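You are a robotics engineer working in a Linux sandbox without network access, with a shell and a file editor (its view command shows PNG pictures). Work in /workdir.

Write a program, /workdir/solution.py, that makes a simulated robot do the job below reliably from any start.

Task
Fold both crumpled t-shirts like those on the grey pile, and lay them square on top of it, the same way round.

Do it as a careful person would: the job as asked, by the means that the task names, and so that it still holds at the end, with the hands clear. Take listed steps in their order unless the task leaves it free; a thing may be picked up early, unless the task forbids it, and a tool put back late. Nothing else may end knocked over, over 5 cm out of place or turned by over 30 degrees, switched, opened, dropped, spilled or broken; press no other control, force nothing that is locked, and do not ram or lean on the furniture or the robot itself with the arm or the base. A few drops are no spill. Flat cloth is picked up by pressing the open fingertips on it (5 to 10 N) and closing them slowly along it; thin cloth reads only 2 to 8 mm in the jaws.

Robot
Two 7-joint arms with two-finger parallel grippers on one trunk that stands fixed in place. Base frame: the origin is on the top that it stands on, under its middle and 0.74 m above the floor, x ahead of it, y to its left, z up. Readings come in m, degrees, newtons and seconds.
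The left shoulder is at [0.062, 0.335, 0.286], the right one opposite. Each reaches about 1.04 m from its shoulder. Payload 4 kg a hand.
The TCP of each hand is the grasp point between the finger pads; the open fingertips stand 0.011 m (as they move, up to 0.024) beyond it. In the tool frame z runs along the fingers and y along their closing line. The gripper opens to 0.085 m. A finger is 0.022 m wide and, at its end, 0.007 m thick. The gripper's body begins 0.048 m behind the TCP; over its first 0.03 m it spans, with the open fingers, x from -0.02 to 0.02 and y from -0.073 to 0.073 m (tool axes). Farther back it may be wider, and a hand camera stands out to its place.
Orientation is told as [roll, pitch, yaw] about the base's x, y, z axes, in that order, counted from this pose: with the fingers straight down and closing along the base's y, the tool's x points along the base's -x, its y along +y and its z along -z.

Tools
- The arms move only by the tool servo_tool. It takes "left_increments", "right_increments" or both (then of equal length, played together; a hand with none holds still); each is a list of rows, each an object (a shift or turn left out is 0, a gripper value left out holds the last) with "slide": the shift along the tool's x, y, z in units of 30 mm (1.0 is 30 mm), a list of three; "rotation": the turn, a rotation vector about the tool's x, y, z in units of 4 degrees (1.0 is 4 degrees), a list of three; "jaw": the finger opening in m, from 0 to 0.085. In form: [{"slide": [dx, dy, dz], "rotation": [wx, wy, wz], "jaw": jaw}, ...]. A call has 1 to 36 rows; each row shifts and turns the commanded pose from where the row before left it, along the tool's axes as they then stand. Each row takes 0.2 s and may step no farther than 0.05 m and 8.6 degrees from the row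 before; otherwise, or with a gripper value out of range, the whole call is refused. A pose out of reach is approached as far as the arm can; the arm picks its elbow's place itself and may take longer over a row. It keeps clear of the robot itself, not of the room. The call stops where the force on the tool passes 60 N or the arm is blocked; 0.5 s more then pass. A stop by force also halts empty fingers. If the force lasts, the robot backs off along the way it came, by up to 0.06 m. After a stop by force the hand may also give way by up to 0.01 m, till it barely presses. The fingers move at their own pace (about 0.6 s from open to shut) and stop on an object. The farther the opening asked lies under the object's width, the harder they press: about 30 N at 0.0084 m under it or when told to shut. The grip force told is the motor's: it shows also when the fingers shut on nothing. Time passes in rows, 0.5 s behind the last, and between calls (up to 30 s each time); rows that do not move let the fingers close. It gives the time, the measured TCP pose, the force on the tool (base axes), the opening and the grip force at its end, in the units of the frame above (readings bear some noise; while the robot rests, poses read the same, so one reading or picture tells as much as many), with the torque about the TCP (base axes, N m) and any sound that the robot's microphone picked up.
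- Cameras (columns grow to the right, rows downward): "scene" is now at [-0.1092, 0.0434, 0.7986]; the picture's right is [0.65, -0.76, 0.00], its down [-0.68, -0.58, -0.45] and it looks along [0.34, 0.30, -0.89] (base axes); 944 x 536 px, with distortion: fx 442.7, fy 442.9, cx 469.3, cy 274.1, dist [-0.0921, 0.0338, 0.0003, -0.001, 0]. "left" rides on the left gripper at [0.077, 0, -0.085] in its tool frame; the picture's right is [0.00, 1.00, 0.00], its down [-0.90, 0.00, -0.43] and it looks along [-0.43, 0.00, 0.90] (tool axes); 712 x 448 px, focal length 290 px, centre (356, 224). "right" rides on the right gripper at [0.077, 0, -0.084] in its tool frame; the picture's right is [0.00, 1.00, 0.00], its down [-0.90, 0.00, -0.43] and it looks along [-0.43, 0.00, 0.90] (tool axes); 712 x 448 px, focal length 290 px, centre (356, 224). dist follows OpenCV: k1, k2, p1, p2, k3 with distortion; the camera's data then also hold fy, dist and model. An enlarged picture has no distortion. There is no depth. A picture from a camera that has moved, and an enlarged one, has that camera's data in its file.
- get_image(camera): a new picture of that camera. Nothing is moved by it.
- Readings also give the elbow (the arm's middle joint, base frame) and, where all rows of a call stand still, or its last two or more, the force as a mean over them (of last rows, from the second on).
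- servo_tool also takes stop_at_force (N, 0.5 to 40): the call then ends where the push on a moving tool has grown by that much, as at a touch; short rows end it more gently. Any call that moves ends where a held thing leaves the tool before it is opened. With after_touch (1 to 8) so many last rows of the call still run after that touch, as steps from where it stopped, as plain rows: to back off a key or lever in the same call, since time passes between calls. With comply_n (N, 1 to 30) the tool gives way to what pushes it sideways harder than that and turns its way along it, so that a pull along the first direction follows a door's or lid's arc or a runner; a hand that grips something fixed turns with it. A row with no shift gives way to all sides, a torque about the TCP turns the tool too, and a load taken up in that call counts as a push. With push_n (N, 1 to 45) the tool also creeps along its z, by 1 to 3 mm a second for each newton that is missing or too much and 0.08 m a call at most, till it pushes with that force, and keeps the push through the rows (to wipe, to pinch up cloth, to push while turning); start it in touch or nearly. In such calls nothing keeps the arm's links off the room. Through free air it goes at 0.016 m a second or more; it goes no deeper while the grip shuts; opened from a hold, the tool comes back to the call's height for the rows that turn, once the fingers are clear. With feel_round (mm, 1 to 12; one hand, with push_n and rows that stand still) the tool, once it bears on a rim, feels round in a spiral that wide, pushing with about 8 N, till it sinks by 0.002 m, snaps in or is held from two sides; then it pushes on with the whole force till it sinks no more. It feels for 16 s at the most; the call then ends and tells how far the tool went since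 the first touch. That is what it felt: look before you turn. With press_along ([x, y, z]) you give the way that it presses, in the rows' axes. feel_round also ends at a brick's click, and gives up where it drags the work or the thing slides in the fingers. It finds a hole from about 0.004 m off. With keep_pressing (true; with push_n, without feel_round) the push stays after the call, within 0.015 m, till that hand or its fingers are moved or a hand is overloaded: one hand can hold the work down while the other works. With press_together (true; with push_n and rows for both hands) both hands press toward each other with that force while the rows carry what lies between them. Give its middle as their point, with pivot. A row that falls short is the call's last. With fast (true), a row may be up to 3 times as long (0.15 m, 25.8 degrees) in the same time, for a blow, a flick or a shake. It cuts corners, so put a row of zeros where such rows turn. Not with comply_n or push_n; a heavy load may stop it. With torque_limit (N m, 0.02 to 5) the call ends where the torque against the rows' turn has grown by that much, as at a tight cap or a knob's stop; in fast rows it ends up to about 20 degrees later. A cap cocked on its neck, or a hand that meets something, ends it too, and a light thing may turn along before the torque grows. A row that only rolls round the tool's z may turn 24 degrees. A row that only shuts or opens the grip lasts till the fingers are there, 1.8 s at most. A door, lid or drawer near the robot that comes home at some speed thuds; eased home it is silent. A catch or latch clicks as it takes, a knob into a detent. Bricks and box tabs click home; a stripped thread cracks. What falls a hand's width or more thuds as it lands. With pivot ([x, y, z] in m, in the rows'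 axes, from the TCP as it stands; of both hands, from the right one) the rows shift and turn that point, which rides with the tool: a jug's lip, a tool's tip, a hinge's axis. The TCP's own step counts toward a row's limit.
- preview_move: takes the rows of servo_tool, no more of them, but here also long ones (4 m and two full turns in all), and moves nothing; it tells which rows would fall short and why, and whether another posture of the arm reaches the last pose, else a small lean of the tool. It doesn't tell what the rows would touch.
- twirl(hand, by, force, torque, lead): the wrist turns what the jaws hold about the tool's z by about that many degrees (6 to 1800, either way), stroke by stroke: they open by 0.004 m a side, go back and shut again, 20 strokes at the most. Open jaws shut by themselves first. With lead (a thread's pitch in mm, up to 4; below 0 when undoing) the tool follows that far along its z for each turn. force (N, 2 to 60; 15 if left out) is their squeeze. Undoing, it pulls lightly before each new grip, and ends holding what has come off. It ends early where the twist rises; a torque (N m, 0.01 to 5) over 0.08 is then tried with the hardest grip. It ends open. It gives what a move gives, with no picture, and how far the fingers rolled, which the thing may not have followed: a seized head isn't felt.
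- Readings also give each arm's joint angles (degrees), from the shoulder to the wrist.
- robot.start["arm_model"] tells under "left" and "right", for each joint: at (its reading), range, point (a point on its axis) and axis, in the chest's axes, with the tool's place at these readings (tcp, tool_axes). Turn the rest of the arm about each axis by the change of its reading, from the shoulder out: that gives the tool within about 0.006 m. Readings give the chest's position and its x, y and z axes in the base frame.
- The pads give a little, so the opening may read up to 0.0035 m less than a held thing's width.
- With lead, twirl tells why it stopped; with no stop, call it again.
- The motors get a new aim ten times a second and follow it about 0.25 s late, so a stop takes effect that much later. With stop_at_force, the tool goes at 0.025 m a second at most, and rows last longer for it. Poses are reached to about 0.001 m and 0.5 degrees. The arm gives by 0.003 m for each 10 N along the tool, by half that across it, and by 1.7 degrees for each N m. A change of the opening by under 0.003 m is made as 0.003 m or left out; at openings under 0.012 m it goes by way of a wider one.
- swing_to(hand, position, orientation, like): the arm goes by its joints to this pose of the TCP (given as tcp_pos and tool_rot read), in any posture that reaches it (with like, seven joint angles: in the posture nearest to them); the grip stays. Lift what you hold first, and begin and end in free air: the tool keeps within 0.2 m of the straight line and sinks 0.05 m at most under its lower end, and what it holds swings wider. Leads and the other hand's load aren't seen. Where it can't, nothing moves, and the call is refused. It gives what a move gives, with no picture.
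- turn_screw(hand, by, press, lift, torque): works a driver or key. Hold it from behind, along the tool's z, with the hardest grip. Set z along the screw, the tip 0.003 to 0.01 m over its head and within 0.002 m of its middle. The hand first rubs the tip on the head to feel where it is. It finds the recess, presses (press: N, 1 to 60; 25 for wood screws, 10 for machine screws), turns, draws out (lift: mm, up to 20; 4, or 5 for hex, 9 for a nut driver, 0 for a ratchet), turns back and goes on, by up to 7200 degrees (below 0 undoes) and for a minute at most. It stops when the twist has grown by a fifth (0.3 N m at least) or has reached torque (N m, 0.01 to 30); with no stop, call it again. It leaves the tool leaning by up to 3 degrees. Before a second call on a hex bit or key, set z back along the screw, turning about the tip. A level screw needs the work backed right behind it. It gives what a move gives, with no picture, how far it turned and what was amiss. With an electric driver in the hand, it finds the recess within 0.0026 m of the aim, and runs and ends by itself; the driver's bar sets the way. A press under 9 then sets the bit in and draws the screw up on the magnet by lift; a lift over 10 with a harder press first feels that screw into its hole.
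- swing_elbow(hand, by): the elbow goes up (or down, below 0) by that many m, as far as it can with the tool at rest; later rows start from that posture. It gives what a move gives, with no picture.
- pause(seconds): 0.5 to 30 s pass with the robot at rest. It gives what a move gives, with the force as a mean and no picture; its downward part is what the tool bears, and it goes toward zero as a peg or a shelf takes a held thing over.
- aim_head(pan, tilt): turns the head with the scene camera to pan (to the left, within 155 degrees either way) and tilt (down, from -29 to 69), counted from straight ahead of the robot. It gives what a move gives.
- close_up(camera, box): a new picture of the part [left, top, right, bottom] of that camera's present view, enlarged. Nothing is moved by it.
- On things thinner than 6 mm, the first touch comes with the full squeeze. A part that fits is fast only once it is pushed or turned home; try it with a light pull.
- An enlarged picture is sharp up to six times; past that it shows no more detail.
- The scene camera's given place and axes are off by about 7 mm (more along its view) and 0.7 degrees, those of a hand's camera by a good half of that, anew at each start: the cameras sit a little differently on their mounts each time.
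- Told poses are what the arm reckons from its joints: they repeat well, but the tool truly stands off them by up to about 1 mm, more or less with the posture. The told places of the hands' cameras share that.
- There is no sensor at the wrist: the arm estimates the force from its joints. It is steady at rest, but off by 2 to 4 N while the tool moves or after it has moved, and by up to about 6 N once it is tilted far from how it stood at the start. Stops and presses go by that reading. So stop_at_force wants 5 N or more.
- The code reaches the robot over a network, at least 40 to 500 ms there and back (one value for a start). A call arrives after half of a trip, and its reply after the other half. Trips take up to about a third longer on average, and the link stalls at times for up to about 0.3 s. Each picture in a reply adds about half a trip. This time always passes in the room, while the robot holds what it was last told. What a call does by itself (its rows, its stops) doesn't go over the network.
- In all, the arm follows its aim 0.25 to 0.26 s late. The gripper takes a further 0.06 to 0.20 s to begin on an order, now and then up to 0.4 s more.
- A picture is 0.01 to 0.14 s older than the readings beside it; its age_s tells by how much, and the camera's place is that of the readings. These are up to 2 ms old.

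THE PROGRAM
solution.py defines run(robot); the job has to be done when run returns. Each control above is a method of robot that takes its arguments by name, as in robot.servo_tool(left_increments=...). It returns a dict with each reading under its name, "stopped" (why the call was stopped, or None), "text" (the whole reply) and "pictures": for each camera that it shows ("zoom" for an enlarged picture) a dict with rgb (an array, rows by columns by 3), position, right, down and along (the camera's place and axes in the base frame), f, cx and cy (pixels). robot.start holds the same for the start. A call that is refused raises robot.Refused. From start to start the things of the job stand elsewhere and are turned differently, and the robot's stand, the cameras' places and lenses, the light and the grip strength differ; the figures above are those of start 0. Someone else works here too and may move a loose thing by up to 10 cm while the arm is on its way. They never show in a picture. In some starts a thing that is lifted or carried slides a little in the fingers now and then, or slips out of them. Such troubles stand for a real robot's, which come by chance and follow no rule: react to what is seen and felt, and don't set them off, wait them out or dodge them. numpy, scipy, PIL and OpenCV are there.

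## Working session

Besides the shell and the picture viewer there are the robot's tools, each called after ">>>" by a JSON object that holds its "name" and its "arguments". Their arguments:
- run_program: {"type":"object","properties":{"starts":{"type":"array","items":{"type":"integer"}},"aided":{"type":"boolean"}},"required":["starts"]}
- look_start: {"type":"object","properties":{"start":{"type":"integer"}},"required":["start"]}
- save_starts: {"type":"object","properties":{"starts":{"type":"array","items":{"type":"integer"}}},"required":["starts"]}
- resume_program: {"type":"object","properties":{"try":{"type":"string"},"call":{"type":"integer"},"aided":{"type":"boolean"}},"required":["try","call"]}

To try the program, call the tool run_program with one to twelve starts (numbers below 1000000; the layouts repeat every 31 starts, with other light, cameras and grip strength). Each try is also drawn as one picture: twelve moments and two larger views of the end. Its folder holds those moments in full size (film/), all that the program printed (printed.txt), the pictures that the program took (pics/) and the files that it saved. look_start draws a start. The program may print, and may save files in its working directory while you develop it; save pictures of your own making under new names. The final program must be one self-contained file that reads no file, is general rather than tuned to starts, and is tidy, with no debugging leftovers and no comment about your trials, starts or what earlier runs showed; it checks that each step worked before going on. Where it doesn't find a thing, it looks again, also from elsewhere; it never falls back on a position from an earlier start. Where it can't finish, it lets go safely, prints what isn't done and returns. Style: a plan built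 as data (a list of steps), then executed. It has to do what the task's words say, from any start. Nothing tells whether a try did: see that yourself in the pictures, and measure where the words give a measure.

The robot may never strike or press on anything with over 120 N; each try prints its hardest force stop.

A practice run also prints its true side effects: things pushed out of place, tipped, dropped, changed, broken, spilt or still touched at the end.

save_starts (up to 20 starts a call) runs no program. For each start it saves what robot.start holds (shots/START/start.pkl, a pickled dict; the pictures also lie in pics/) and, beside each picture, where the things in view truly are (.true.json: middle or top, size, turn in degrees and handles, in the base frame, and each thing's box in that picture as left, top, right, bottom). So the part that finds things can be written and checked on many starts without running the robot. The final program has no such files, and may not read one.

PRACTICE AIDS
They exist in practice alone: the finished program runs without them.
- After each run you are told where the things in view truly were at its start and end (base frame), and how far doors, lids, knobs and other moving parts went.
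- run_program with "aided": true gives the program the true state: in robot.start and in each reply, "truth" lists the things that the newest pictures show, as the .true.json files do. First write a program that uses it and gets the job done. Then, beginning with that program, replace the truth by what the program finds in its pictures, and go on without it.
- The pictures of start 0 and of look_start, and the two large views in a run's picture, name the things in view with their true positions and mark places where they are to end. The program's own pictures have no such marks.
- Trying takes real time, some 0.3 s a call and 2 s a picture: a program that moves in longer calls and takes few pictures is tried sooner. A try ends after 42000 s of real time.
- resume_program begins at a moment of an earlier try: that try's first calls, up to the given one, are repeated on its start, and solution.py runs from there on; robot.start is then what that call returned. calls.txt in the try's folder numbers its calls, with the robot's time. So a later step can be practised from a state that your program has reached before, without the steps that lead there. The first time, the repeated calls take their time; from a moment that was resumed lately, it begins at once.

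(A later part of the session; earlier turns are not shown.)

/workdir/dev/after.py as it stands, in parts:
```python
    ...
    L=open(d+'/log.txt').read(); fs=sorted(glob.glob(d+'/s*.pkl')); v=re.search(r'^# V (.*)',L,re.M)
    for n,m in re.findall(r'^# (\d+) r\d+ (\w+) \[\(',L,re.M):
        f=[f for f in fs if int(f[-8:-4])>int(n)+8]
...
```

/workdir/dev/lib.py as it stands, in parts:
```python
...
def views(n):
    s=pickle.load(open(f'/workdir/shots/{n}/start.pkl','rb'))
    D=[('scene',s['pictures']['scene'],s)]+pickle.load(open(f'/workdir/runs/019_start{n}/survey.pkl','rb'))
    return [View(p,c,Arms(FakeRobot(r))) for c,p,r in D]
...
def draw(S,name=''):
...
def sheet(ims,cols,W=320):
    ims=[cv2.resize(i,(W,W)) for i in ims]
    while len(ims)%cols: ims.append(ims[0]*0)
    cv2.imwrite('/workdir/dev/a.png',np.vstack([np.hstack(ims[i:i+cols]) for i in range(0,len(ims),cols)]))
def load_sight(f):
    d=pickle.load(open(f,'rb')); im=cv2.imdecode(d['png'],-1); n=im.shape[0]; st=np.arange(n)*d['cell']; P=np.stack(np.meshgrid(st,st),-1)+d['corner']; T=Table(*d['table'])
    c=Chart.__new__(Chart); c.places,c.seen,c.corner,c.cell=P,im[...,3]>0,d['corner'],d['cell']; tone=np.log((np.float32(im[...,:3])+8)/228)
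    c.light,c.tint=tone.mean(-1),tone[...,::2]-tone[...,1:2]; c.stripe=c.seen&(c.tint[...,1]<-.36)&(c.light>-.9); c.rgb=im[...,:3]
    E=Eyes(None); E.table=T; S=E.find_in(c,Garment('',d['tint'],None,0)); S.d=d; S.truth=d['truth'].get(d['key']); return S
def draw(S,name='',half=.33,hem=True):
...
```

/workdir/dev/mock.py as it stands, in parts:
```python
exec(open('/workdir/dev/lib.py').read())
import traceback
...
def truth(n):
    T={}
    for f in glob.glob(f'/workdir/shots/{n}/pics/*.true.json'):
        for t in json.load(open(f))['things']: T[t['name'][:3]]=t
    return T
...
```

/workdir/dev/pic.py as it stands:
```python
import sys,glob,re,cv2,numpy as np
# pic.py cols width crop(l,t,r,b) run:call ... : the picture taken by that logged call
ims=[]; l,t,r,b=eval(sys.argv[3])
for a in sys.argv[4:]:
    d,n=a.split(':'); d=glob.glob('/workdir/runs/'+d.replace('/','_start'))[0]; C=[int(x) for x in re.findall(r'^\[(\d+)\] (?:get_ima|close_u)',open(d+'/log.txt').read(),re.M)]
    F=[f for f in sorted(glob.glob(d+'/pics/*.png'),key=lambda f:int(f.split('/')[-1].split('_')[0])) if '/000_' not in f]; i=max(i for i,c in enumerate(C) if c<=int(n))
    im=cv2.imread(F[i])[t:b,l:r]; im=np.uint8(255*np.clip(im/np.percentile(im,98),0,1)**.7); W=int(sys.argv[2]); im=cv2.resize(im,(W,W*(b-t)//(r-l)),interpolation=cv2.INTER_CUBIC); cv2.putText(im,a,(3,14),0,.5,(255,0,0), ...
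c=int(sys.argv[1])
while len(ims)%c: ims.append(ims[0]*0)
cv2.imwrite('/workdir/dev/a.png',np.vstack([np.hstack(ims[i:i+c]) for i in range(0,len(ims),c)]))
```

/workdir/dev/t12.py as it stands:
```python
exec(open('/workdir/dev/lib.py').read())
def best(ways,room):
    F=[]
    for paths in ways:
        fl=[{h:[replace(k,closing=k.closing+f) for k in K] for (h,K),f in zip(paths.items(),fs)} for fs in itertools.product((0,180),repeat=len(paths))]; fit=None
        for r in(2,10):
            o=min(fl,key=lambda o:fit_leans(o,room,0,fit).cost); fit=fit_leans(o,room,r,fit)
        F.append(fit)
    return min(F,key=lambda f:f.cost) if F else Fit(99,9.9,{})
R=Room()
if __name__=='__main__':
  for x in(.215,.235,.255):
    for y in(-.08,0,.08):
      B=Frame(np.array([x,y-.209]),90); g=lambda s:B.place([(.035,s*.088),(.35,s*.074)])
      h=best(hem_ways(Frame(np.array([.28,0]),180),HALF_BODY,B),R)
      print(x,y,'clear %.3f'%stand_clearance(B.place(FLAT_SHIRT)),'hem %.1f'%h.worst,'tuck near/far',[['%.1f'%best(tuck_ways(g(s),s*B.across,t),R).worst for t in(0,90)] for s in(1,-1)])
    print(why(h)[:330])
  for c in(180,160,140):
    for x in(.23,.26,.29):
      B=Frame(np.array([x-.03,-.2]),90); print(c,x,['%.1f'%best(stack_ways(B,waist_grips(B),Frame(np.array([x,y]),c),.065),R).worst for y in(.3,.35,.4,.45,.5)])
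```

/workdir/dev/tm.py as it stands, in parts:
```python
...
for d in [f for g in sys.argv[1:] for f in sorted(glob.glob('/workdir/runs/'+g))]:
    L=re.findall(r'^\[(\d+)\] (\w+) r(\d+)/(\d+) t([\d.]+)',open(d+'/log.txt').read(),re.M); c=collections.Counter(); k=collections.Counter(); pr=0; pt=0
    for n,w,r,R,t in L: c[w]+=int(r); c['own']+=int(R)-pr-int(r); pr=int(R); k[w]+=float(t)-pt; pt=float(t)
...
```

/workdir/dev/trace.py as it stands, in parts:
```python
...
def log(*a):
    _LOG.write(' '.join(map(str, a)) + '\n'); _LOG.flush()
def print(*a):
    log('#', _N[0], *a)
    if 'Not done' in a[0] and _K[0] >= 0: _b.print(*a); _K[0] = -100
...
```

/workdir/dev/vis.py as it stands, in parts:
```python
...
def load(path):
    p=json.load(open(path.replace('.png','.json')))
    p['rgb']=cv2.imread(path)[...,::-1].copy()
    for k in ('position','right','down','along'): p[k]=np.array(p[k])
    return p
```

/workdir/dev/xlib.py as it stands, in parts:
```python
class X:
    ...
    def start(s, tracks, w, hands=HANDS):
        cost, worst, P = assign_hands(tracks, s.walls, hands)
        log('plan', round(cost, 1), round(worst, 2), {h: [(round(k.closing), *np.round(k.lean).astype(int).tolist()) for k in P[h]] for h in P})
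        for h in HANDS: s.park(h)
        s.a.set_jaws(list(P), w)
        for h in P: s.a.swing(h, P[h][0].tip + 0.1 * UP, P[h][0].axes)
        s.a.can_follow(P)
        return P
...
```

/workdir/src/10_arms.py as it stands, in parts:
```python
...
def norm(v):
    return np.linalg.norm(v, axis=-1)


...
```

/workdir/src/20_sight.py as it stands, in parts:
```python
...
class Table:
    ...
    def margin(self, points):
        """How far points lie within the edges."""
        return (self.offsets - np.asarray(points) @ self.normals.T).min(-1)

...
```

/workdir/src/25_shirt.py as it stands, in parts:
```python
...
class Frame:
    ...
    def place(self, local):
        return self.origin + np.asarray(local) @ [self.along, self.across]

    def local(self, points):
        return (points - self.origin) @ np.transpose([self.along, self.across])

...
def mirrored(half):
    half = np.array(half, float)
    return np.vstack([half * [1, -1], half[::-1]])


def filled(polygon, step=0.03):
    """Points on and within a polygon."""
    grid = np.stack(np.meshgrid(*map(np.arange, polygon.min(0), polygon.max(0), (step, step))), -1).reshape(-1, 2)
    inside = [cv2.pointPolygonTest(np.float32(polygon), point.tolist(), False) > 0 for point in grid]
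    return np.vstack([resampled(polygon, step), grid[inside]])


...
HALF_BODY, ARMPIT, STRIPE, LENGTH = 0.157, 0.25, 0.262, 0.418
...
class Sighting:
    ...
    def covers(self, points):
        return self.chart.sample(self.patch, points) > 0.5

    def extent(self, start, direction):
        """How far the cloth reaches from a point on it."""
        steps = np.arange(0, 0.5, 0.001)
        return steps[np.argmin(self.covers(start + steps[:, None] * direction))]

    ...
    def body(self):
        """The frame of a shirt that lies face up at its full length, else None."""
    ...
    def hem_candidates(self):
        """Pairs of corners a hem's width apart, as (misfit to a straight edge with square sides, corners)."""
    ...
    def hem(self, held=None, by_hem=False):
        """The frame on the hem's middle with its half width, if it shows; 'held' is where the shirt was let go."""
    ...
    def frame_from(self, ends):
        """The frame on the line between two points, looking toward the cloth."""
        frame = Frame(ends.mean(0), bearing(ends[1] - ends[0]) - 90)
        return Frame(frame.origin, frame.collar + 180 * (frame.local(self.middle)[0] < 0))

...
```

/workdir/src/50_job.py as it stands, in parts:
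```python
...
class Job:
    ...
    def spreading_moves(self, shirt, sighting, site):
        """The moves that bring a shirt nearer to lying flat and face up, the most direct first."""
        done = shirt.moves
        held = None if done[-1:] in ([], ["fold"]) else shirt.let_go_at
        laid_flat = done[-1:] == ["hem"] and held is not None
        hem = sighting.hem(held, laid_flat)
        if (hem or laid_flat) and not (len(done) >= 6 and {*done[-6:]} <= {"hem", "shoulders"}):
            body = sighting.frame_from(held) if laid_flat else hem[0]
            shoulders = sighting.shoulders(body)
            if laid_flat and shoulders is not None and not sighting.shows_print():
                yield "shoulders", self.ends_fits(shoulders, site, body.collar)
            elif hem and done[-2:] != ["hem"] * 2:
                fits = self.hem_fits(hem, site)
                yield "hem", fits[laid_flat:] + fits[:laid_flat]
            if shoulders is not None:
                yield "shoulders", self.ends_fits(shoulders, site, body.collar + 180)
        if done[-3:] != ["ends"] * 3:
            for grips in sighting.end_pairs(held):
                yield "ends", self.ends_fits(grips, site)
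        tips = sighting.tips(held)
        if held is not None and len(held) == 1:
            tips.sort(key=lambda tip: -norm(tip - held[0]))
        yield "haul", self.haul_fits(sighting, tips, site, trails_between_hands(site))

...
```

```bash
cd /workdir && export OMP_NUM_THREADS=1
cat > dev/ds.py <<'E'
exec(open('/workdir/dev/lib.py').read())
import re
def dataset(*globs):
    "sightings after spreading moves: (name, move, held, sighting, next move)"
    for d in [f for g in globs for f in sorted(glob.glob('/workdir/runs/'+g))]:
        L=open(d+'/log.txt').read(); fs=sorted(glob.glob(d+'/s*.pkl')); M=list(re.finditer(r'^# (\d+) r\d+ (\w+) \[\(',L,re.M))
        for m,nx in zip(M,M[1:]+[None]):
            if m[2] not in('haul','ends','hem','shoulders','sleeves'): continue
            part=L[m.end():nx.start() if nx else None]; rel=re.findall(r'^\[\d+\] servo_t .*  [lr]7: .*w0\.02.*',part,re.M); f=[f for f in fs if int(f[-8:-4])>int(m[1])+8]
            if not rel or not f or 'Setback' in part: continue
            held=np.array([[float(x) for x in p.split()[:2]] for p in re.findall(r'[lr]7: \[([^\]]*)\]',rel[0])])
            yield d[-11:].split('/')[-1].replace('_start','/')+'/'+m[1],m[2],held,load_sight(f[0]),nx and nx[2]
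E
cat > dev/t7.py <<'E'
exec(open('/workdir/dev/ds.py').read())
for name,move,held,S,nx in dataset(*sys.argv[1:]):
    if move=='haul' or not S.truth: continue
    T=np.array(S.truth['own_corners'])[:2,:2]; err=lambda e:norm(e[:,None]-T).min(0).max()
    C=sorted(S.hem_candidates(),key=lambda c:c[0]); H=S.frame_from(held); h=S.hem(held,move=='hem')
    def desc(c): l=H.local(c[1]); return f"[m{c[0]*1e3:.0f} e{err(c[1])*1e3:.0f} w{norm(c[1][0]-c[1][1])*1e3:.0f} d{l[:,0].mean()*1e3:.0f} y{l[:,1].mean()*1e3:.0f} s{np.ptp(l[:,0])*1e3:.0f}]"
    good=[c for c in C if err(c[1])<.05]; opp=[c for c in C if np.ptp(H.local(c[1])[:,0])<.08 and H.local(c[1])[:,0].min()>.12 and abs(H.local(c[1])[:,1].mean())<.05 and c[0]<.07]
    e=h and err(h[0].place([(0,-h[1]),(0,h[1])]))
    if move!='hem' and ((good or opp) and not h or h and e>.025): print(name,move[:4],'taken' if h else 'no',*{desc(c) for c in C[:1]+good[:1]+opp[:1]})
E
python3 dev/t7.py '024*' '031*' '032*'
```

```text
024/12/147 ends no [m41 e245 w299 d149 y-163 s299] [m43 e14 w259 d342 y-48 s89]
024/19/200 ends no [m112 e10 w260 d108 y-134 s242]
024/19/216 ends no [m112 e20 w280 d116 y-123 s262]
024/21/48 ends no [m88 e9 w258 d88 y136 s160]
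024/8/49 ends no [m30 e29 w312 d280 y-48 s11]
031/19/300 ends no [m45 e49 w273 d155 y85 s180]
031/19/383 ends no [m35 e19 w277 d340 y18 s21] [m33 e355 w315 d0 y-0 s0]
031/21/263 ends no [m53 e257 w273 d272 y-6 s42] [m40 e48 w265 d122 y159 s258]
031/23/51 ends no [m58 e24 w303 d97 y94 s175]
031/23/67 ends no [m71 e280 w302 d-2 y-3 s3] [m119 e24 w286 d134 y-106 s269]
031/23/195 ends no [m64 e197 w319 d174 y3 s53]
031/23/226 ends no [m51 e285 w304 d190 y-75 s117] [m63 e8 w285 d123 y132 s253]
031/23/243 ends no [m34 e13 w272 d140 y168 s268] [m30 e390 w317 d152 y-189 s317] [m47 e265 w332 d292 y-21 s37]
031/23/445 ends no [m58 e87 w284 d120 y119 s284] [m65 e179 w300 d204 y-22 s9]
032/1/69 ends no [m51 e270 w285 d101 y-86 s178] [m117 e28 w278 d68 y91 s245]
032/1/236 ends no [m29 e9 w282 d177 y126 s126]
032/19/141 ends no [m68 e212 w333 d203 y2 s13]
032/19/226 ends no [m67 e218 w326 d205 y16 s22]
032/19/245 ends no [m36 e13 w277 d135 y-175 s268]
032/23/209 shou no [m45 e38 w279 d269 y-52 s8]
032/24/130 ends no [m51 e22 w283 d123 y-151 s240] [m44 e261 w302 d180 y61 s126]
032/24/146 ends no [m31 e44 w258 d139 y-188 s258] [m62 e257 w273 d295 y-45 s54]
032/24/289 ends no [m36 e16 w280 d123 y-170 s258]
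032/28/37 ends no [m78 e15 w292 d93 y109 s180]
032/30/56 ends taken [m24 e26 w271 d179 y-114 s94]
032/7/57 ends no [m41 e3 w285 d148 y23 s34]
032/7/151 ends no [m32 e7 w296 d170 y18 s17]
032/9/77 ends no [m82 e21 w295 d99 y98 s205] [m63 e274 w281 d105 y-110 s193]
```

```bash
cd /workdir && export OMP_NUM_THREADS=1 && cat > dev/t15.py <<'E'
exec(open('/workdir/dev/ds.py').read())
ims=[]
for name,move,held,S,nx in dataset('024*','031*','032*'):
    if move in('haul','hem') or not S.truth: continue
    H=S.frame_from(held); T=H.local(np.array(S.truth['own_corners'])[:,:2]); o=H.local(S.outline); far=o[:,0].max()
    rect=T[0,1]*T[1,1]<0 and np.ptp(T[:2,1])>.2 and T[:2,0].min()>.1 and np.ptp(T[:2,0])<.12
    w=[np.ptp(o[o[:,0]>far-d,1]) for d in(.03,.05,.08,.11)]; h=S.hem(held)
    if rect and not h or (not rect and w[1]>.23): 
        print(name,move[:4],rect,bool(h),'far%.0f'%(far*1e3),np.int32(np.array(w)*1e3),'span%.0f'%(1e3*norm(held[0]-held[1]))); ims.append(draw(S,name,.3))
sheet(ims,8,220)
E
python3 dev/t15.py
```

```text
024/0/53 ends False False far315 [178 231 264 313] span422
024/0/69 ends False False far337 [234 286 344 376] span303
024/0/86 ends False False far364 [187 246 300 363] span290
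024/0/118 ends False False far327 [167 231 256 295] span430
024/0/134 ends False False far333 [234 275 313 350] span327
024/12/130 ends False False far323 [167 232 259 303] span417
024/12/147 ends True False far387 [120 223 294 329] span305
024/14/70 ends False False far329 [169 231 252 287] span431
024/14/86 ends False False far321 [167 230 252 294] span438
024/14/131 ends False False far236 [320 350 351 351] span365
024/14/147 ends False False far239 [321 352 353 353] span365
024/19/49 ends False False far161 [134 260 361 416] span396
024/21/48 ends False False far169 [ 79 235 322 390] span431
024/21/64 ends False True far337 [228 315 319 323] span298
024/25/81 ends False False far310 [177 230 252 272] span415
024/25/112 ends False False far299 [192 236 266 317] span446
024/25/128 ends False False far293 [183 234 261 314] span440
024/25/144 ends False False far295 [169 233 256 307] span439
024/25/173 ends False False far299 [198 231 264 312] span432
024/5/51 ends False False far313 [165 230 256 283] span415
024/5/84 ends False False far372 [193 268 363 392] span327
024/5/202 ends False False far353 [275 350 393 398] span288
024/8/49 ends True False far315 [270 317 323 327] span391
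031/1/162 ends False False far286 [231 248 295 317] span347
031/1/195 ends True False far345 [153 227 319 326] span367
031/1/290 ends False False far320 [185 231 250 300] span397
031/19/334 ends False False far219 [190 365 378 389] span378
031/19/383 ends True False far352 [285 286 286 286] span287
031/21/195 ends False False far285 [181 230 251 288] span429
031/21/263 ends False False far295 [ 82 297 341 354] span350
031/21/279 ends False False far283 [227 245 279 313] span419
031/23/243 ends False False far313 [ 74 334 336 342] span351
031/23/260 ends False False far262 [223 235 265 308] span455
031/23/413 ends False False far226 [165 356 367 383] span399
031/23/445 ends False False far280 [225 247 297 304] span403
032/0/52 ends False False far297 [194 236 267 297] span423
032/1/100 ends False False far274 [186 248 286 314] span473
032/13/85 shou True False far296 [288 302 311 315] span245
032/19/141 ends False False far213 [350 363 382 400] span453
032/19/226 ends False False far215 [343 357 378 396] span446
032/19/245 ends False False far270 [356 367 382 397] span398
032/23/209 shou True False far314 [237 282 289 291] span244
032/24/167 ends False False far273 [238 256 306 324] span471
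032/24/199 ends False False far316 [183 235 263 302] span380
032/24/289 ends False False far252 [179 368 387 405] span430
032/24/305 ends False True far323 [ 89 367 387 401] span411
032/6/53 ends True False far192 [211 305 309 311] span434
032/6/85 ends True False far225 [165 217 265 280] span362
032/6/149 ends False False far155 [236 280 317 338] span357
032/6/197 ends False False far235 [331 403 423 423] span369
032/7/57 ends True False far173 [272 297 297 297] span456
032/7/133 ends False False far167 [218 231 264 302] span407
032/7/151 ends True False far192 [293 299 301 320] span355
032/7/167 ends False False far126 [207 269 331 371] span369
032/9/60 ends False False far112 [271 326 400 416] span369
032/9/231 ends False False far253 [ 69 262 346 369] span395
```

View /workdir/dev/a.png

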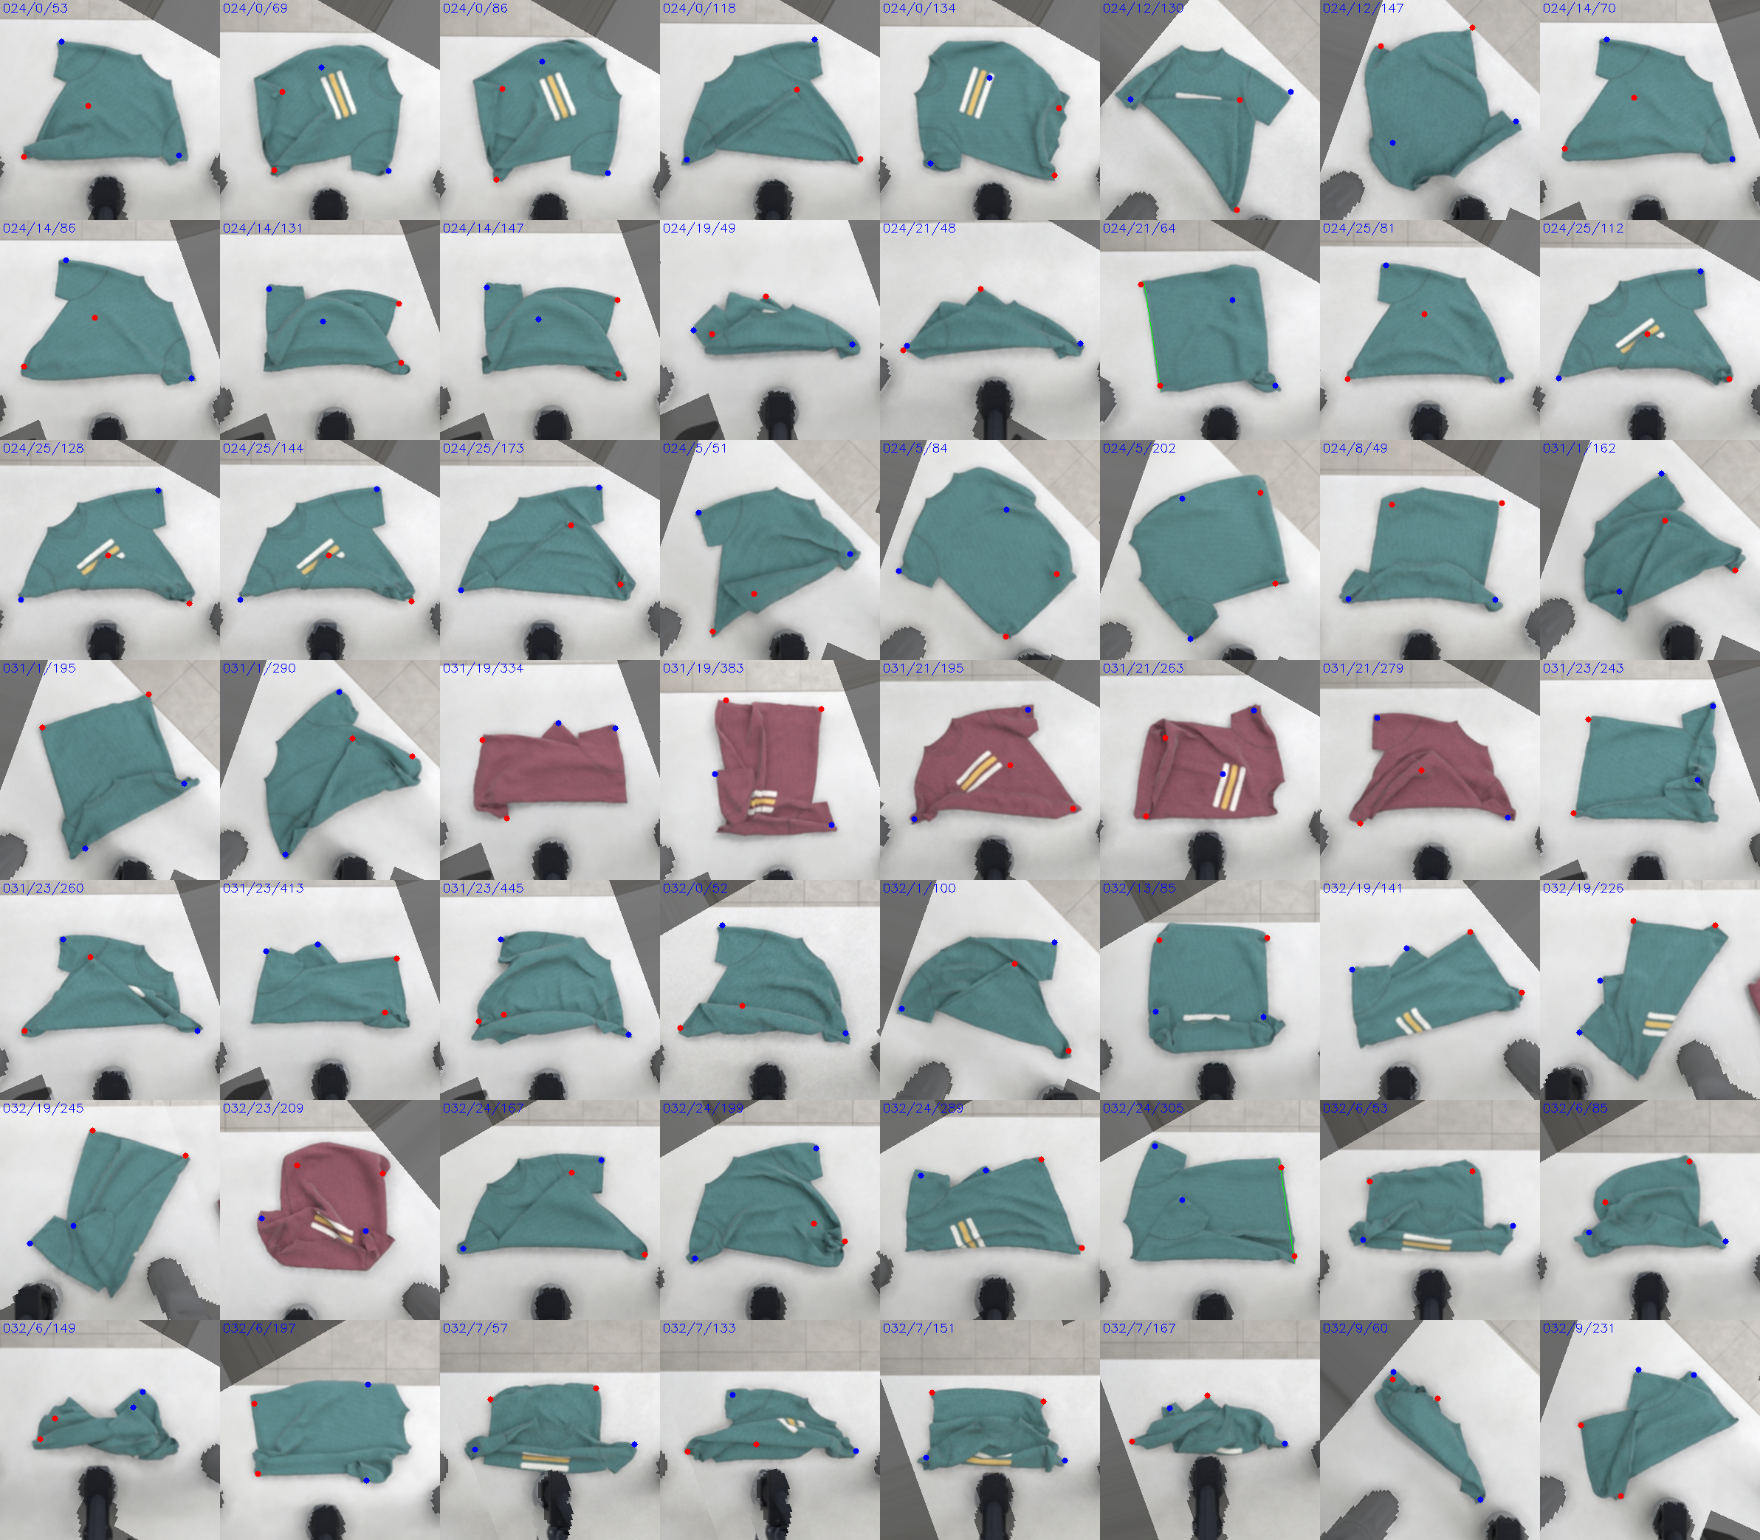

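```bash
cd /workdir && cat dev/mock.py dev/t8.py; python3 - <<'E'
import json,glob
for n in range(31):
    o={}
    for f in glob.glob(f'/workdir/shots/{n}/pics/*.true.json'):
        J=json.load(open(f)); J=J if isinstance(J,list) else J.get('things',J)
        for t in J:
            if t['name'].startswith('fol') and t['centre'][2]>.02: o=(t['centre'][:2],t['yaw'])
    print(n,o,end='; ')
E
```

```text
exec(open('/workdir/dev/lib.py').read())
import traceback
YAW=(1,3,4,5,9,11,12,16,26,29)
FRONT={**{n:.51 for n in(2,17,18,19,20,23,27,28)},**{n:.46 for n in(0,8,14,15,21,24,25,30)},13:.41,6:.36,10:.36,22:.36,7:.31,**{n:.36 for n in YAW}}
def truth(n):
    T={}
    for f in glob.glob(f'/workdir/shots/{n}/pics/*.true.json'):
        for t in json.load(open(f))['things']: T[t['name'][:3]]=t
    return T
class World:
    def __init__(s,n):
        T=truth(n); s.rng=np.random.default_rng(n+int(sys.argv[2]) if len(sys.argv)>2 else n)
        if n not in PILES or n==2:
            a=45 if n in YAW else 90; PILES[n]=(*(heading(a-90)*(FRONT[n]-.181)+heading(a)*(heading(a)@T['tea']['centre'][:2]+.3)),a)
        s.table=table_of(n); s.pile=Frame(np.array(PILES[n][:2]),PILES[n][2]+91); s.home=s.pile.origin.copy(); s.S={}; s.top=None
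        for k in('red','tea'):
            c=np.array(T[k]['centre'][:2]); F=Frame(c,bearing(T[k]['own_corners'][3][:2]-c))
            s.S[k]=dict(poly=F.place(np.vstack([[.135,0],.1*heading(np.arange(40,330,20))])),body=None,up=False)
COL=dict(red=(130,62,75),tea=(50,88,90),grey=(90,97,112))
class MView:
    def chart(s,centre,half,cell,z=0,covered=None):
        st=np.arange(-half,half,cell); P=np.stack(np.meshgrid(st,st),-1)+centre; on=W.table.margin(P)>0
        im=np.where(on[...,None],220,150).repeat(3,2).astype(np.uint8); fill=lambda p,c:cv2.fillPoly(im,[np.int32(np.round((p-P[0,0])/cell))],c)
        fill(W.pile.place(mirrored([(-.109,.089),(.109,.089)])),COL[W.top or 'grey']); fill(W.pile.place(mirrored([(-.059,.061),(-.045,.061)])),(215,170,85))
        for k,S in W.S.items():
            fill(S['poly'],COL[k])
            if S['up'] and not S.get('hid'): fill(S['body'].place(mirrored([(STRIPE-.007,.061),(STRIPE+.007,.061)])),(215,170,85))
        return Chart(P,im,on|True,on)
Eyes.view=lambda s,c:MView()
class MRobot:
    class Refused(Exception): pass
    def __init__(s,n): s.start=pickle.load(open(f'/workdir/shots/{n}/start.pkl','rb')); s.r=dict(s.start); s.n=0
    def out(s,**k): s.n+=1; return {**s.r,'stopped':None,'text':'',**k}
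    def aim_head(s,**k): return s.out()
    pause=preview_move=aim_head
    def swing_to(s,hand,position,orientation,like): s.r[hand+'_tcp_pos']=position; s.r[hand+'_tool_rot']=orientation; return s.out()
    def servo_tool(s,**k):
        for h in HANDS:
            p=np.array(s.r[h+'_tcp_pos']); R=Rotation.from_euler('xyz',s.r[h+'_tool_rot'],degrees=True).as_matrix()@FINGERS_DOWN
            for r in k.get(h+'_increments',[]):
                assert norm(np.array(r['slide']))*.03<=.05 and norm(np.array(r['rotation']))*4<=8.6,r
                p=p+R@r['slide']*.03; R=R@Rotation.from_rotvec(np.array(r['rotation'])*4,degrees=True).as_matrix()
                if 'jaw' in r: assert 0<=r['jaw']<=.085,r; s.r[h+'_width']=max(.003,r['jaw']+.0002)
            s.r[h+'_tcp_pos']=p.tolist(); s.r[h+'_tool_rot']=Rotation.from_matrix(R@FINGERS_DOWN).as_euler('xyz',degrees=True).tolist()
        return s.out(stopped='force' if 'stop_at_force' in k else None)
_carry=Job.carry
def carry(s,shirt,sighting,fits,*a,**kw):
    fr=sys._getframe(1); name=fr.f_locals.get('move',fr.f_code.co_name); k='red' if shirt.tint[0]>0 else 'tea'; S=W.S[k]
    OUT.append(f"{name[:4]} "+(f"{fits[0].cost:.0f}/{fits[0].worst:.1f}" if fits else 'NONE'))
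    assert len(shirt.moves)<10
    _carry(s,shirt,sighting,fits,*a,**kw); P=list(fits[0].paths.values()); m=lambda i:np.mean([p[i].tip[:2] for p in P],0)
    if len(P)==1:
        S.update(poly=Frame(m(-2),bearing(m(-4)-m(-2))).place(mirrored([(-.015,.005),(.15,.09),(.3,.09),(.45,.005)])),up=False); OUT[-1]+=str(np.round((m(-2)+m(-4))/2,2))
    elif name in('ends','hem','shoulders'):
        ln=lambda i:P[1][i].tip[:2]-P[0][i].tip[:2]
        d=left_of(unit(ln(-2))); sg=np.sign(d@(m(-5)-m(-2))); d*=sg
        if name!='hem': B=Frame(m(-5)+.005*d,bearing(-d)); up=(k=='red')^(len(sys.argv)>2) if name=='ends' else S['up']^(sg==np.sign(left_of(ln(1))@S['body'].along)); OUT[-1]+=f' g{bearing(d):.0f}'; poly=np.minimum(PATTERN,[norm(m(-5)-m(-2))+.03,1])
        else: B=Frame(m(-2)-d*.01,bearing(d)); up=S['up']^(sg!=np.sign(left_of(ln(1))@S['body'].along)); poly=PATTERN; OUT[-1]+=f' c{B.collar%360:.0f}{np.round(B.place((.21,0)),2)}'
        S.update(poly=B.place(poly),body=B,up=up,hid=name!='hem')
    elif name.startswith('tuck'):
        sd=fr.f_locals['side']; L=S['body'].local(resampled(S['poly'],.005)); L[:,1]=sd*np.minimum(sd*L[:,1],.09); S['poly']=S['body'].place(L)
    else: W.top=k; del W.S[k]; OUT[-1]+=str(np.round(W.pile.origin,2))
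Job.carry=carry
_go=Arms.go_to_start
def go(s,fits,*a):
    name=sys._getframe(1).f_code.co_name
    if 'pile' in name:
        OUT.append(name[:3]+(f" {list(fits[0].paths)[0][0]}{fits[0].cost:.0f}/{fits[0].worst:.1f}" if fits else ' NONE'))
        if fits: k=list(fits[0].paths.values())[0]; W.pile.origin=W.pile.origin+(k[-1].tip-k[0].tip)[:2]
    return _go(s,fits,*a)
Arms.go_to_start=go
_hf=Job.hem_fits
def hf(s,hem,site):
    f=_hf(s,hem,site)
    if not f:
        __name__='x'; G=dict(__name__='x'); exec(open('/workdir/dev/t12.py').read(),G)
        OUT.append(f'NOHEM{hem[0].origin.round(2)}c{hem[0].collar:.0f} '+__import__('re').sub(r' roll.*?\] lean.*?\]','',why(G['best'](hem_ways(*hem,s.work_poses[0][1]),site.room),site.room)))
    return f
Job.hem_fits=hf
for n in eval(sys.argv[1]):
    W=World(n); OUT=[]; t=time.time(); _p=print; print=lambda x:OUT.append('!'+x.split(':')[-1][:25]) if 'Setback' in x or not OUT[-1].startswith('!') else None
    R=MRobot(n)
    try: run(R)
    except Exception: OUT.append("LOOP" if "len(shirt.moves)" in traceback.format_exc() else traceback.format_exc()[-500:])
    print=_p; print(n,'%.0fs'%(time.time()-t),R.n,' | '.join(dict.fromkeys(OUT)),'END' if not W.S and norm(W.pile.origin-W.home)<.02 else 'FAIL',flush=True)
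exec(open('/workdir/dev/mock.py').read().split("COL=dict")[0])
for n in eval(sys.argv[1]):
    W=World(n); t=time.time(); shape=filled(mirrored([(-.112,.093),(.112,.093)]))
    try: P,ws=stacking_place(W.table,W.pile,shape,.065)
    except Setback: print(n,'NONE'); continue
    ws.sort(key=first); f=feasible_fits(stack_ways(ws[0][1],waist_grips(ws[0][1]),P,.065),Room(W.table.walls))[0]
    print(n,'%.0fs'%(time.time()-t),P.origin,'in %.2f'%W.table.margin(P.origin),'%.0f/%.1f'%(f.cost,f.worst),len(ws),*['%.0f:c%d%s'%(c,b.collar,b.place((.209,0)).round(2)) for c,b in ws[:4]],flush=True)
0 {}; 1 {}; 2 {}; 3 {}; 4 {}; 5 {}; 6 ([0.179, 0.775], 91.0); 7 {}; 8 {}; 9 {}; 10 {}; 11 {}; 12 {}; 13 {}; 14 {}; 15 {}; 16 {}; 17 {}; 18 {}; 19 {}; 20 {}; 21 {}; 22 {}; 23 {}; 24 {}; 25 {}; 26 {}; 27 ([0.329, 0.175], 91.0); 28 ([0.329, 0.175], 91.0); 29 {}; 30 {}; 
```

```bash
cd /workdir && export OMP_NUM_THREADS=1 && python3 - <<'E'
import cv2,glob,numpy as np,pickle
ims=[cv2.resize(cv2.imread(f),(520,442)) for f in sorted(glob.glob('runs/032*/end.jpg'))]
ims=[np.uint8(255*(i/255.)**.7) for i in ims]
cv2.imwrite('dev/b.png',np.hstack(ims))
print([t for t in pickle.load(open('runs/032_start23/end.pk','rb')) if t['name'][0]=='t'])
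E
python3 dev/pic.py 2 500 0,0,712,448 032/30:168 032/30:169
```

```text
[{'name': 'teal t-shirt', 'centre': [0.341, 0.476, 0.055], 'corners': [[0.232, 0.571, 0.041], [0.227, 0.406, 0.05], [0.442, 0.404, 0.062], [0.436, 0.561, 0.053]], 'top_z': 0.08, 'own_corners': [[0.255, 0.399, 0.046], [0.268, 0.533, 0.053], [0.278, 0.493, 0.047], [0.296, 0.437, 0.047]], 'lies_open': 0.29, 'neck': [0.22, 0.466, 0.054]}]
```

View /workdir/dev/b.png

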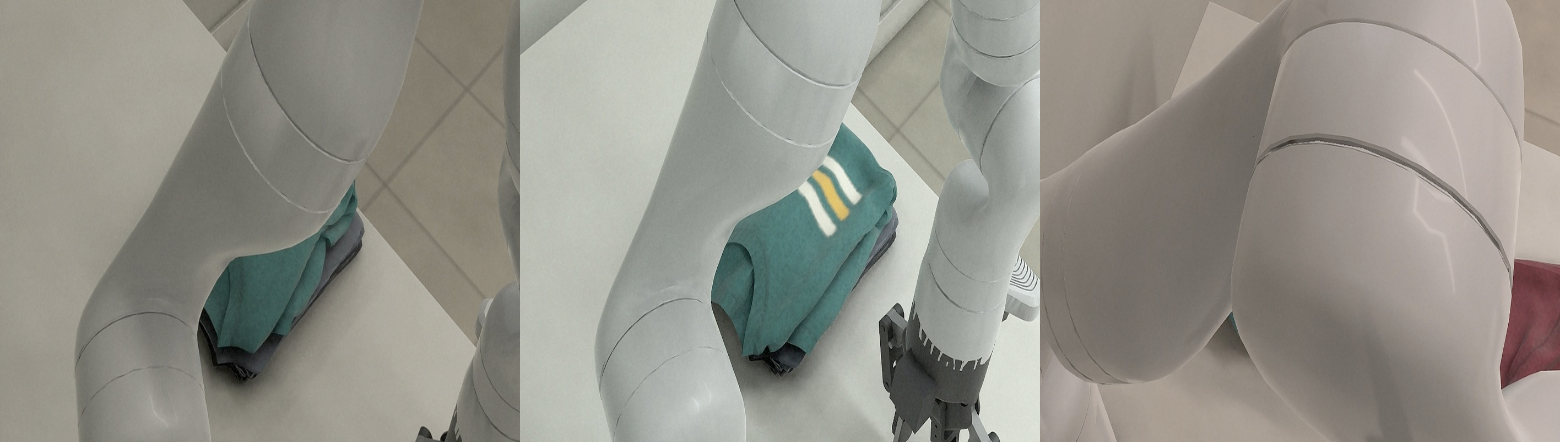

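View /workdir/dev/a.png

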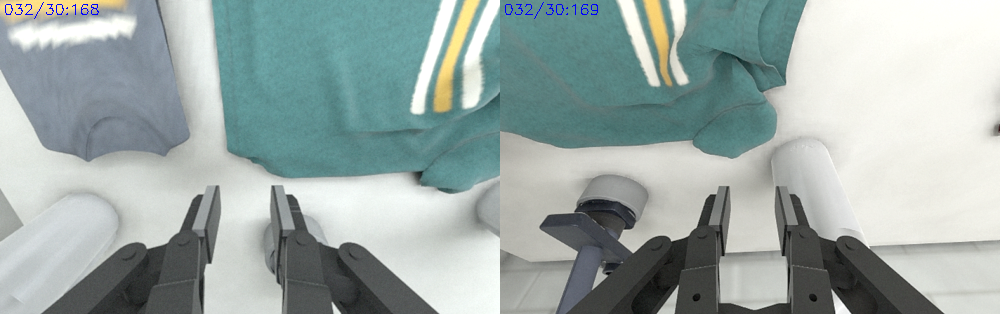

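```bash
cd /workdir && export OMP_NUM_THREADS=1 && cat > dev/t16.py <<'E'
exec(open('/workdir/dev/ds.py').read())
import collections
D=collections.defaultdict(list)
for d in sorted(glob.glob('/workdir/runs/032*')):
    L=open(d+'/log.txt').read(); M=list(re.finditer(r'^# (\d+) r\d+ (\w+) \[\(',L,re.M))
    for m,nx in zip(M,M[1:]):
        C=re.findall(r'^\[\d+\] (\w+) r(\d+)/\d+ t([\d.]+) +(?:[lr](\d+):)?(.*)',L[m.end():nx.start()],re.M)
        i=[k for k,c in enumerate(C) if c[3]=='14']
        if i: i=i[0]; D[m[2]].append((float(C[i][2])-float(C[i-1][2]),int(C[i][1]),sum(int(c[1]) for c in C)))
for k,v in D.items(): v=np.array(v); print(k,len(v),np.percentile(v[:,0],(0,25,50,75,100)).round(1),v[:,1:].mean(0).round())
print(load_sight(sorted(glob.glob('/workdir/runs/032_start19/s*.pkl'))[3]).table)
for name,move,held,S,nx in dataset('031*','032*'):
    if move=='hem':
        B=S.body(); H=S.frame_from(held); P=H.place(filled(mirrored([(0,.14),(.33,.14)]),.01)); c=S.covers(P[S.table.margin(P)>0]).mean()
        print(name,nx and nx[:4],'%.2f'%c,B and [int(1e3*S.extent(B.place((STRIPE,a)),B.along)) for a in(-.11,-.09,0,.09,.11)],end=' | ')
E
python3 dev/t16.py
```

```text
set_aside 10 [3.7 4.8 5.  8.9 9.4] [183. 616.]
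haul 35 [3.8 4.7 8.7 9.1 9.5] [148. 398.]
ends 63 [ 4.2  5.2  9.1  9.4 13.7] [198. 511.]
hem 19 [ 5.4  9.3  9.6  9.7 10.1] [194. 449.]
tuck_sides 21 [3.9 4.6 5.  8.6 9.6] [114. 279.]
stack 3 [ 5.1  7.3  9.5  9.8 10.2] [152. 473.]
shoulders 4 [5.  5.1 7.1 9.1 9.2] [158. 474.]
Table(normals=array([[ 1.   , -0.002],
       [ 0.002,  1.   ],
       [-1.   ,  0.002],
       [-0.002, -1.   ]]), offsets=array([0.517, 0.901, 0.277, 0.7  ]))
031/0/87 tuck 0.99 [135, 144, 150, 139, 131] | 031/0/244 tuck 0.99 [137, 145, 149, 139, 132] | 031/1/88 tuck 1.00 [134, 142, 139, 113, 112] | 031/1/246 tuck 0.97 [125, 134, 147, 132, 118] | 031/1/324 hem 0.97 None | 031/1/341 tuck 0.98 [128, 136, 146, 143, 136] | 031/1/472 hem 1.00 None | 031/1/489 hem 0.92 [99, 116, 125, 126, 116] | 031/1/509 hem 0.95 None | 031/1/526 tuck 0.95 [111, 123, 131, 117, 109] | 031/12/88 tuck 1.00 [139, 147, 150, 140, 132] | 031/12/211 hem 1.00 None | 031/12/228 tuck 0.96 [106, 127, 137, 128, 120] | 031/12/267 ends 0.76 None | 031/12/301 tuck 0.99 [124, 131, 141, 136, 128] | 031/19/67 tuck 1.00 [141, 150, 154, 143, 134] | 031/19/204 hem 1.00 None | 031/19/225 hem 0.90 [120, 131, 138, 126, 112] | 031/19/245 tuck 0.97 [113, 123, 136, 128, 119] | 031/19/464 hem 1.00 None | 031/19/509 hem 0.99 [126, 138, 145, 134, 121] | 031/19/530 tuck 0.96 [128, 140, 137, 123, 111] | 031/21/66 hem 0.98 [144, 153, 155, 140, 130] | 031/21/83 tuck 0.97 [136, 145, 148, 135, 128] | 031/21/229 hem 1.00 None | 031/21/246 ends 0.93 [71, 87, 130, 99, 85] | 031/21/313 tuck 1.00 [139, 147, 153, 142, 133] | 031/23/105 tuck 0.98 [125, 135, 143, 121, 107] | 031/23/324 tuck 1.00 [136, 144, 150, 144, 134] | 031/23/479 tuck 0.99 [136, 146, 153, 142, 130] | 031/23/613 hem 1.00 None | 031/23/630 ends 0.89 [74, 102, 118, 87, 74] | 032/0/85 tuck 0.99 [137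, 145, 152, 140, 132] | 032/0/208 shou 1.00 None | 032/0/242 tuck 1.00 [132, 144, 150, 141, 131] | 032/1/134 tuck 1.00 [139, 148, 152, 139, 133] | 032/13/68 shou 0.98 None | 032/13/217 shou 0.98 None | 032/19/84 tuck 1.00 [136, 146, 151, 142, 135] | 032/23/67 tuck 1.00 [132, 142, 151, 138, 134] | 032/23/192 shou 0.99 None | 032/24/67 tuck 1.00 [141, 149, 153, 142, 135] | 032/24/232 tuck 0.99 [140, 148, 154, 145, 136] | 032/28/108 tuck 1.00 [134, 141, 147, 136, 126] | 032/28/218 shou 1.00 None | 032/30/75 hem 0.84 None | 032/30/92 ends 0.70 None | 032/30/126 hem 1.00 None | 032/30/143 tuck 0.99 [127, 118, 137, 140, 133] | 032/5/87 tuck 1.00 [139, 148, 150, 139, 131] | 032/9/142 tuck 1.00 [139, 146, 150, 137, 127] | 
```

```bash
cd /workdir && python3 - <<'E'
import re,glob
for d in sorted(glob.glob('/workdir/runs/032*'))[:8]:
    L=open(d+'/log.txt').read(); M=list(re.finditer(r'^# (\d+) r\d+ (\w+) \[\(',L,re.M)); o=[]
    for m,nx in zip(M,M[1:]):
        C=re.findall(r'^\[\d+\] (\w+) r(\d+)/\d+ t([\d.]+) +(?:[lr](\d+):)?(.*)',L[m.end():nx.start()],re.M)
        i=[k for k,c in enumerate(C) if c[3]=='14']
        if i: i=i[0]; o.append(f"{m[2][:2]}{float(C[i][2])-float(C[i-1][2]):.1f}("+','.join('%d'%(float(w)*1e4) for w in re.findall(r' w([\d.]+)',C[i][4]))+')')
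    print(d[-2:],*o[:11])
E
```

```text
t0 se8.7(40) ha8.3(36) en9.1(23,36) en9.8(36,47) he9.2(47,36) tu4.6(28,28) tu8.3(32,28) st9.5(72,72) en13.7(47,36) he9.6(32,60) sh9.0(36,40)
t1 se4.8(45) ha4.8(32) en8.8(72,47) en4.8(40,51) ha9.0(28) en8.8(28,35) en9.2(28,40) he9.3(45,47) tu9.0(28,23) tu4.6(28,23) ha8.7(32)
13 se4.1(57) ha4.1(64) en9.9(51,38) he9.6(61,51) sh5.1(38,38) en5.3(19,38) en4.8(35,38) en10.3(28,32) ha9.4(51) en4.7(64,70) en9.5(67,32)
19 se4.8(45) ha8.7(36) en9.0(20,39) en9.9(39,28) he9.7(45,36) tu9.5(36,28) tu4.7(31,39) en9.1(25,39) ha9.3(39) en9.1(31,36) tu9.2(28,25)
23 se9.2(49) ha4.0(28) en9.4(52,52) he9.0(49,59) tu5.0(28,28) tu4.2(36,28) st10.2(72,76) ha9.3(52) en8.8(43,32) he9.2(32,40) sh9.2(20,32)
24 se4.8(27) ha4.8(35) en4.6(31,43) he9.6(47,39) tu4.8(39,31) tu4.5(27,20) en5.2(35,35) en8.9(35,31) en9.1(31,27) ha8.6(35) en5.3(35,51)
28 ha3.8(40) en9.4(36,36) ha5.0(23) en4.7(47,44) en4.7(56,36) he9.6(40,52) tu5.0(32,32) tu4.3(32,36) st5.1(64,60) ha4.0(32) en5.4(52,32)
30 ha4.6(41) ha4.7(36) en9.2(32,27) he9.8(47,60) he9.8(23,65) en8.9(44,27) he5.4(41,36) he9.3(36,53)
```

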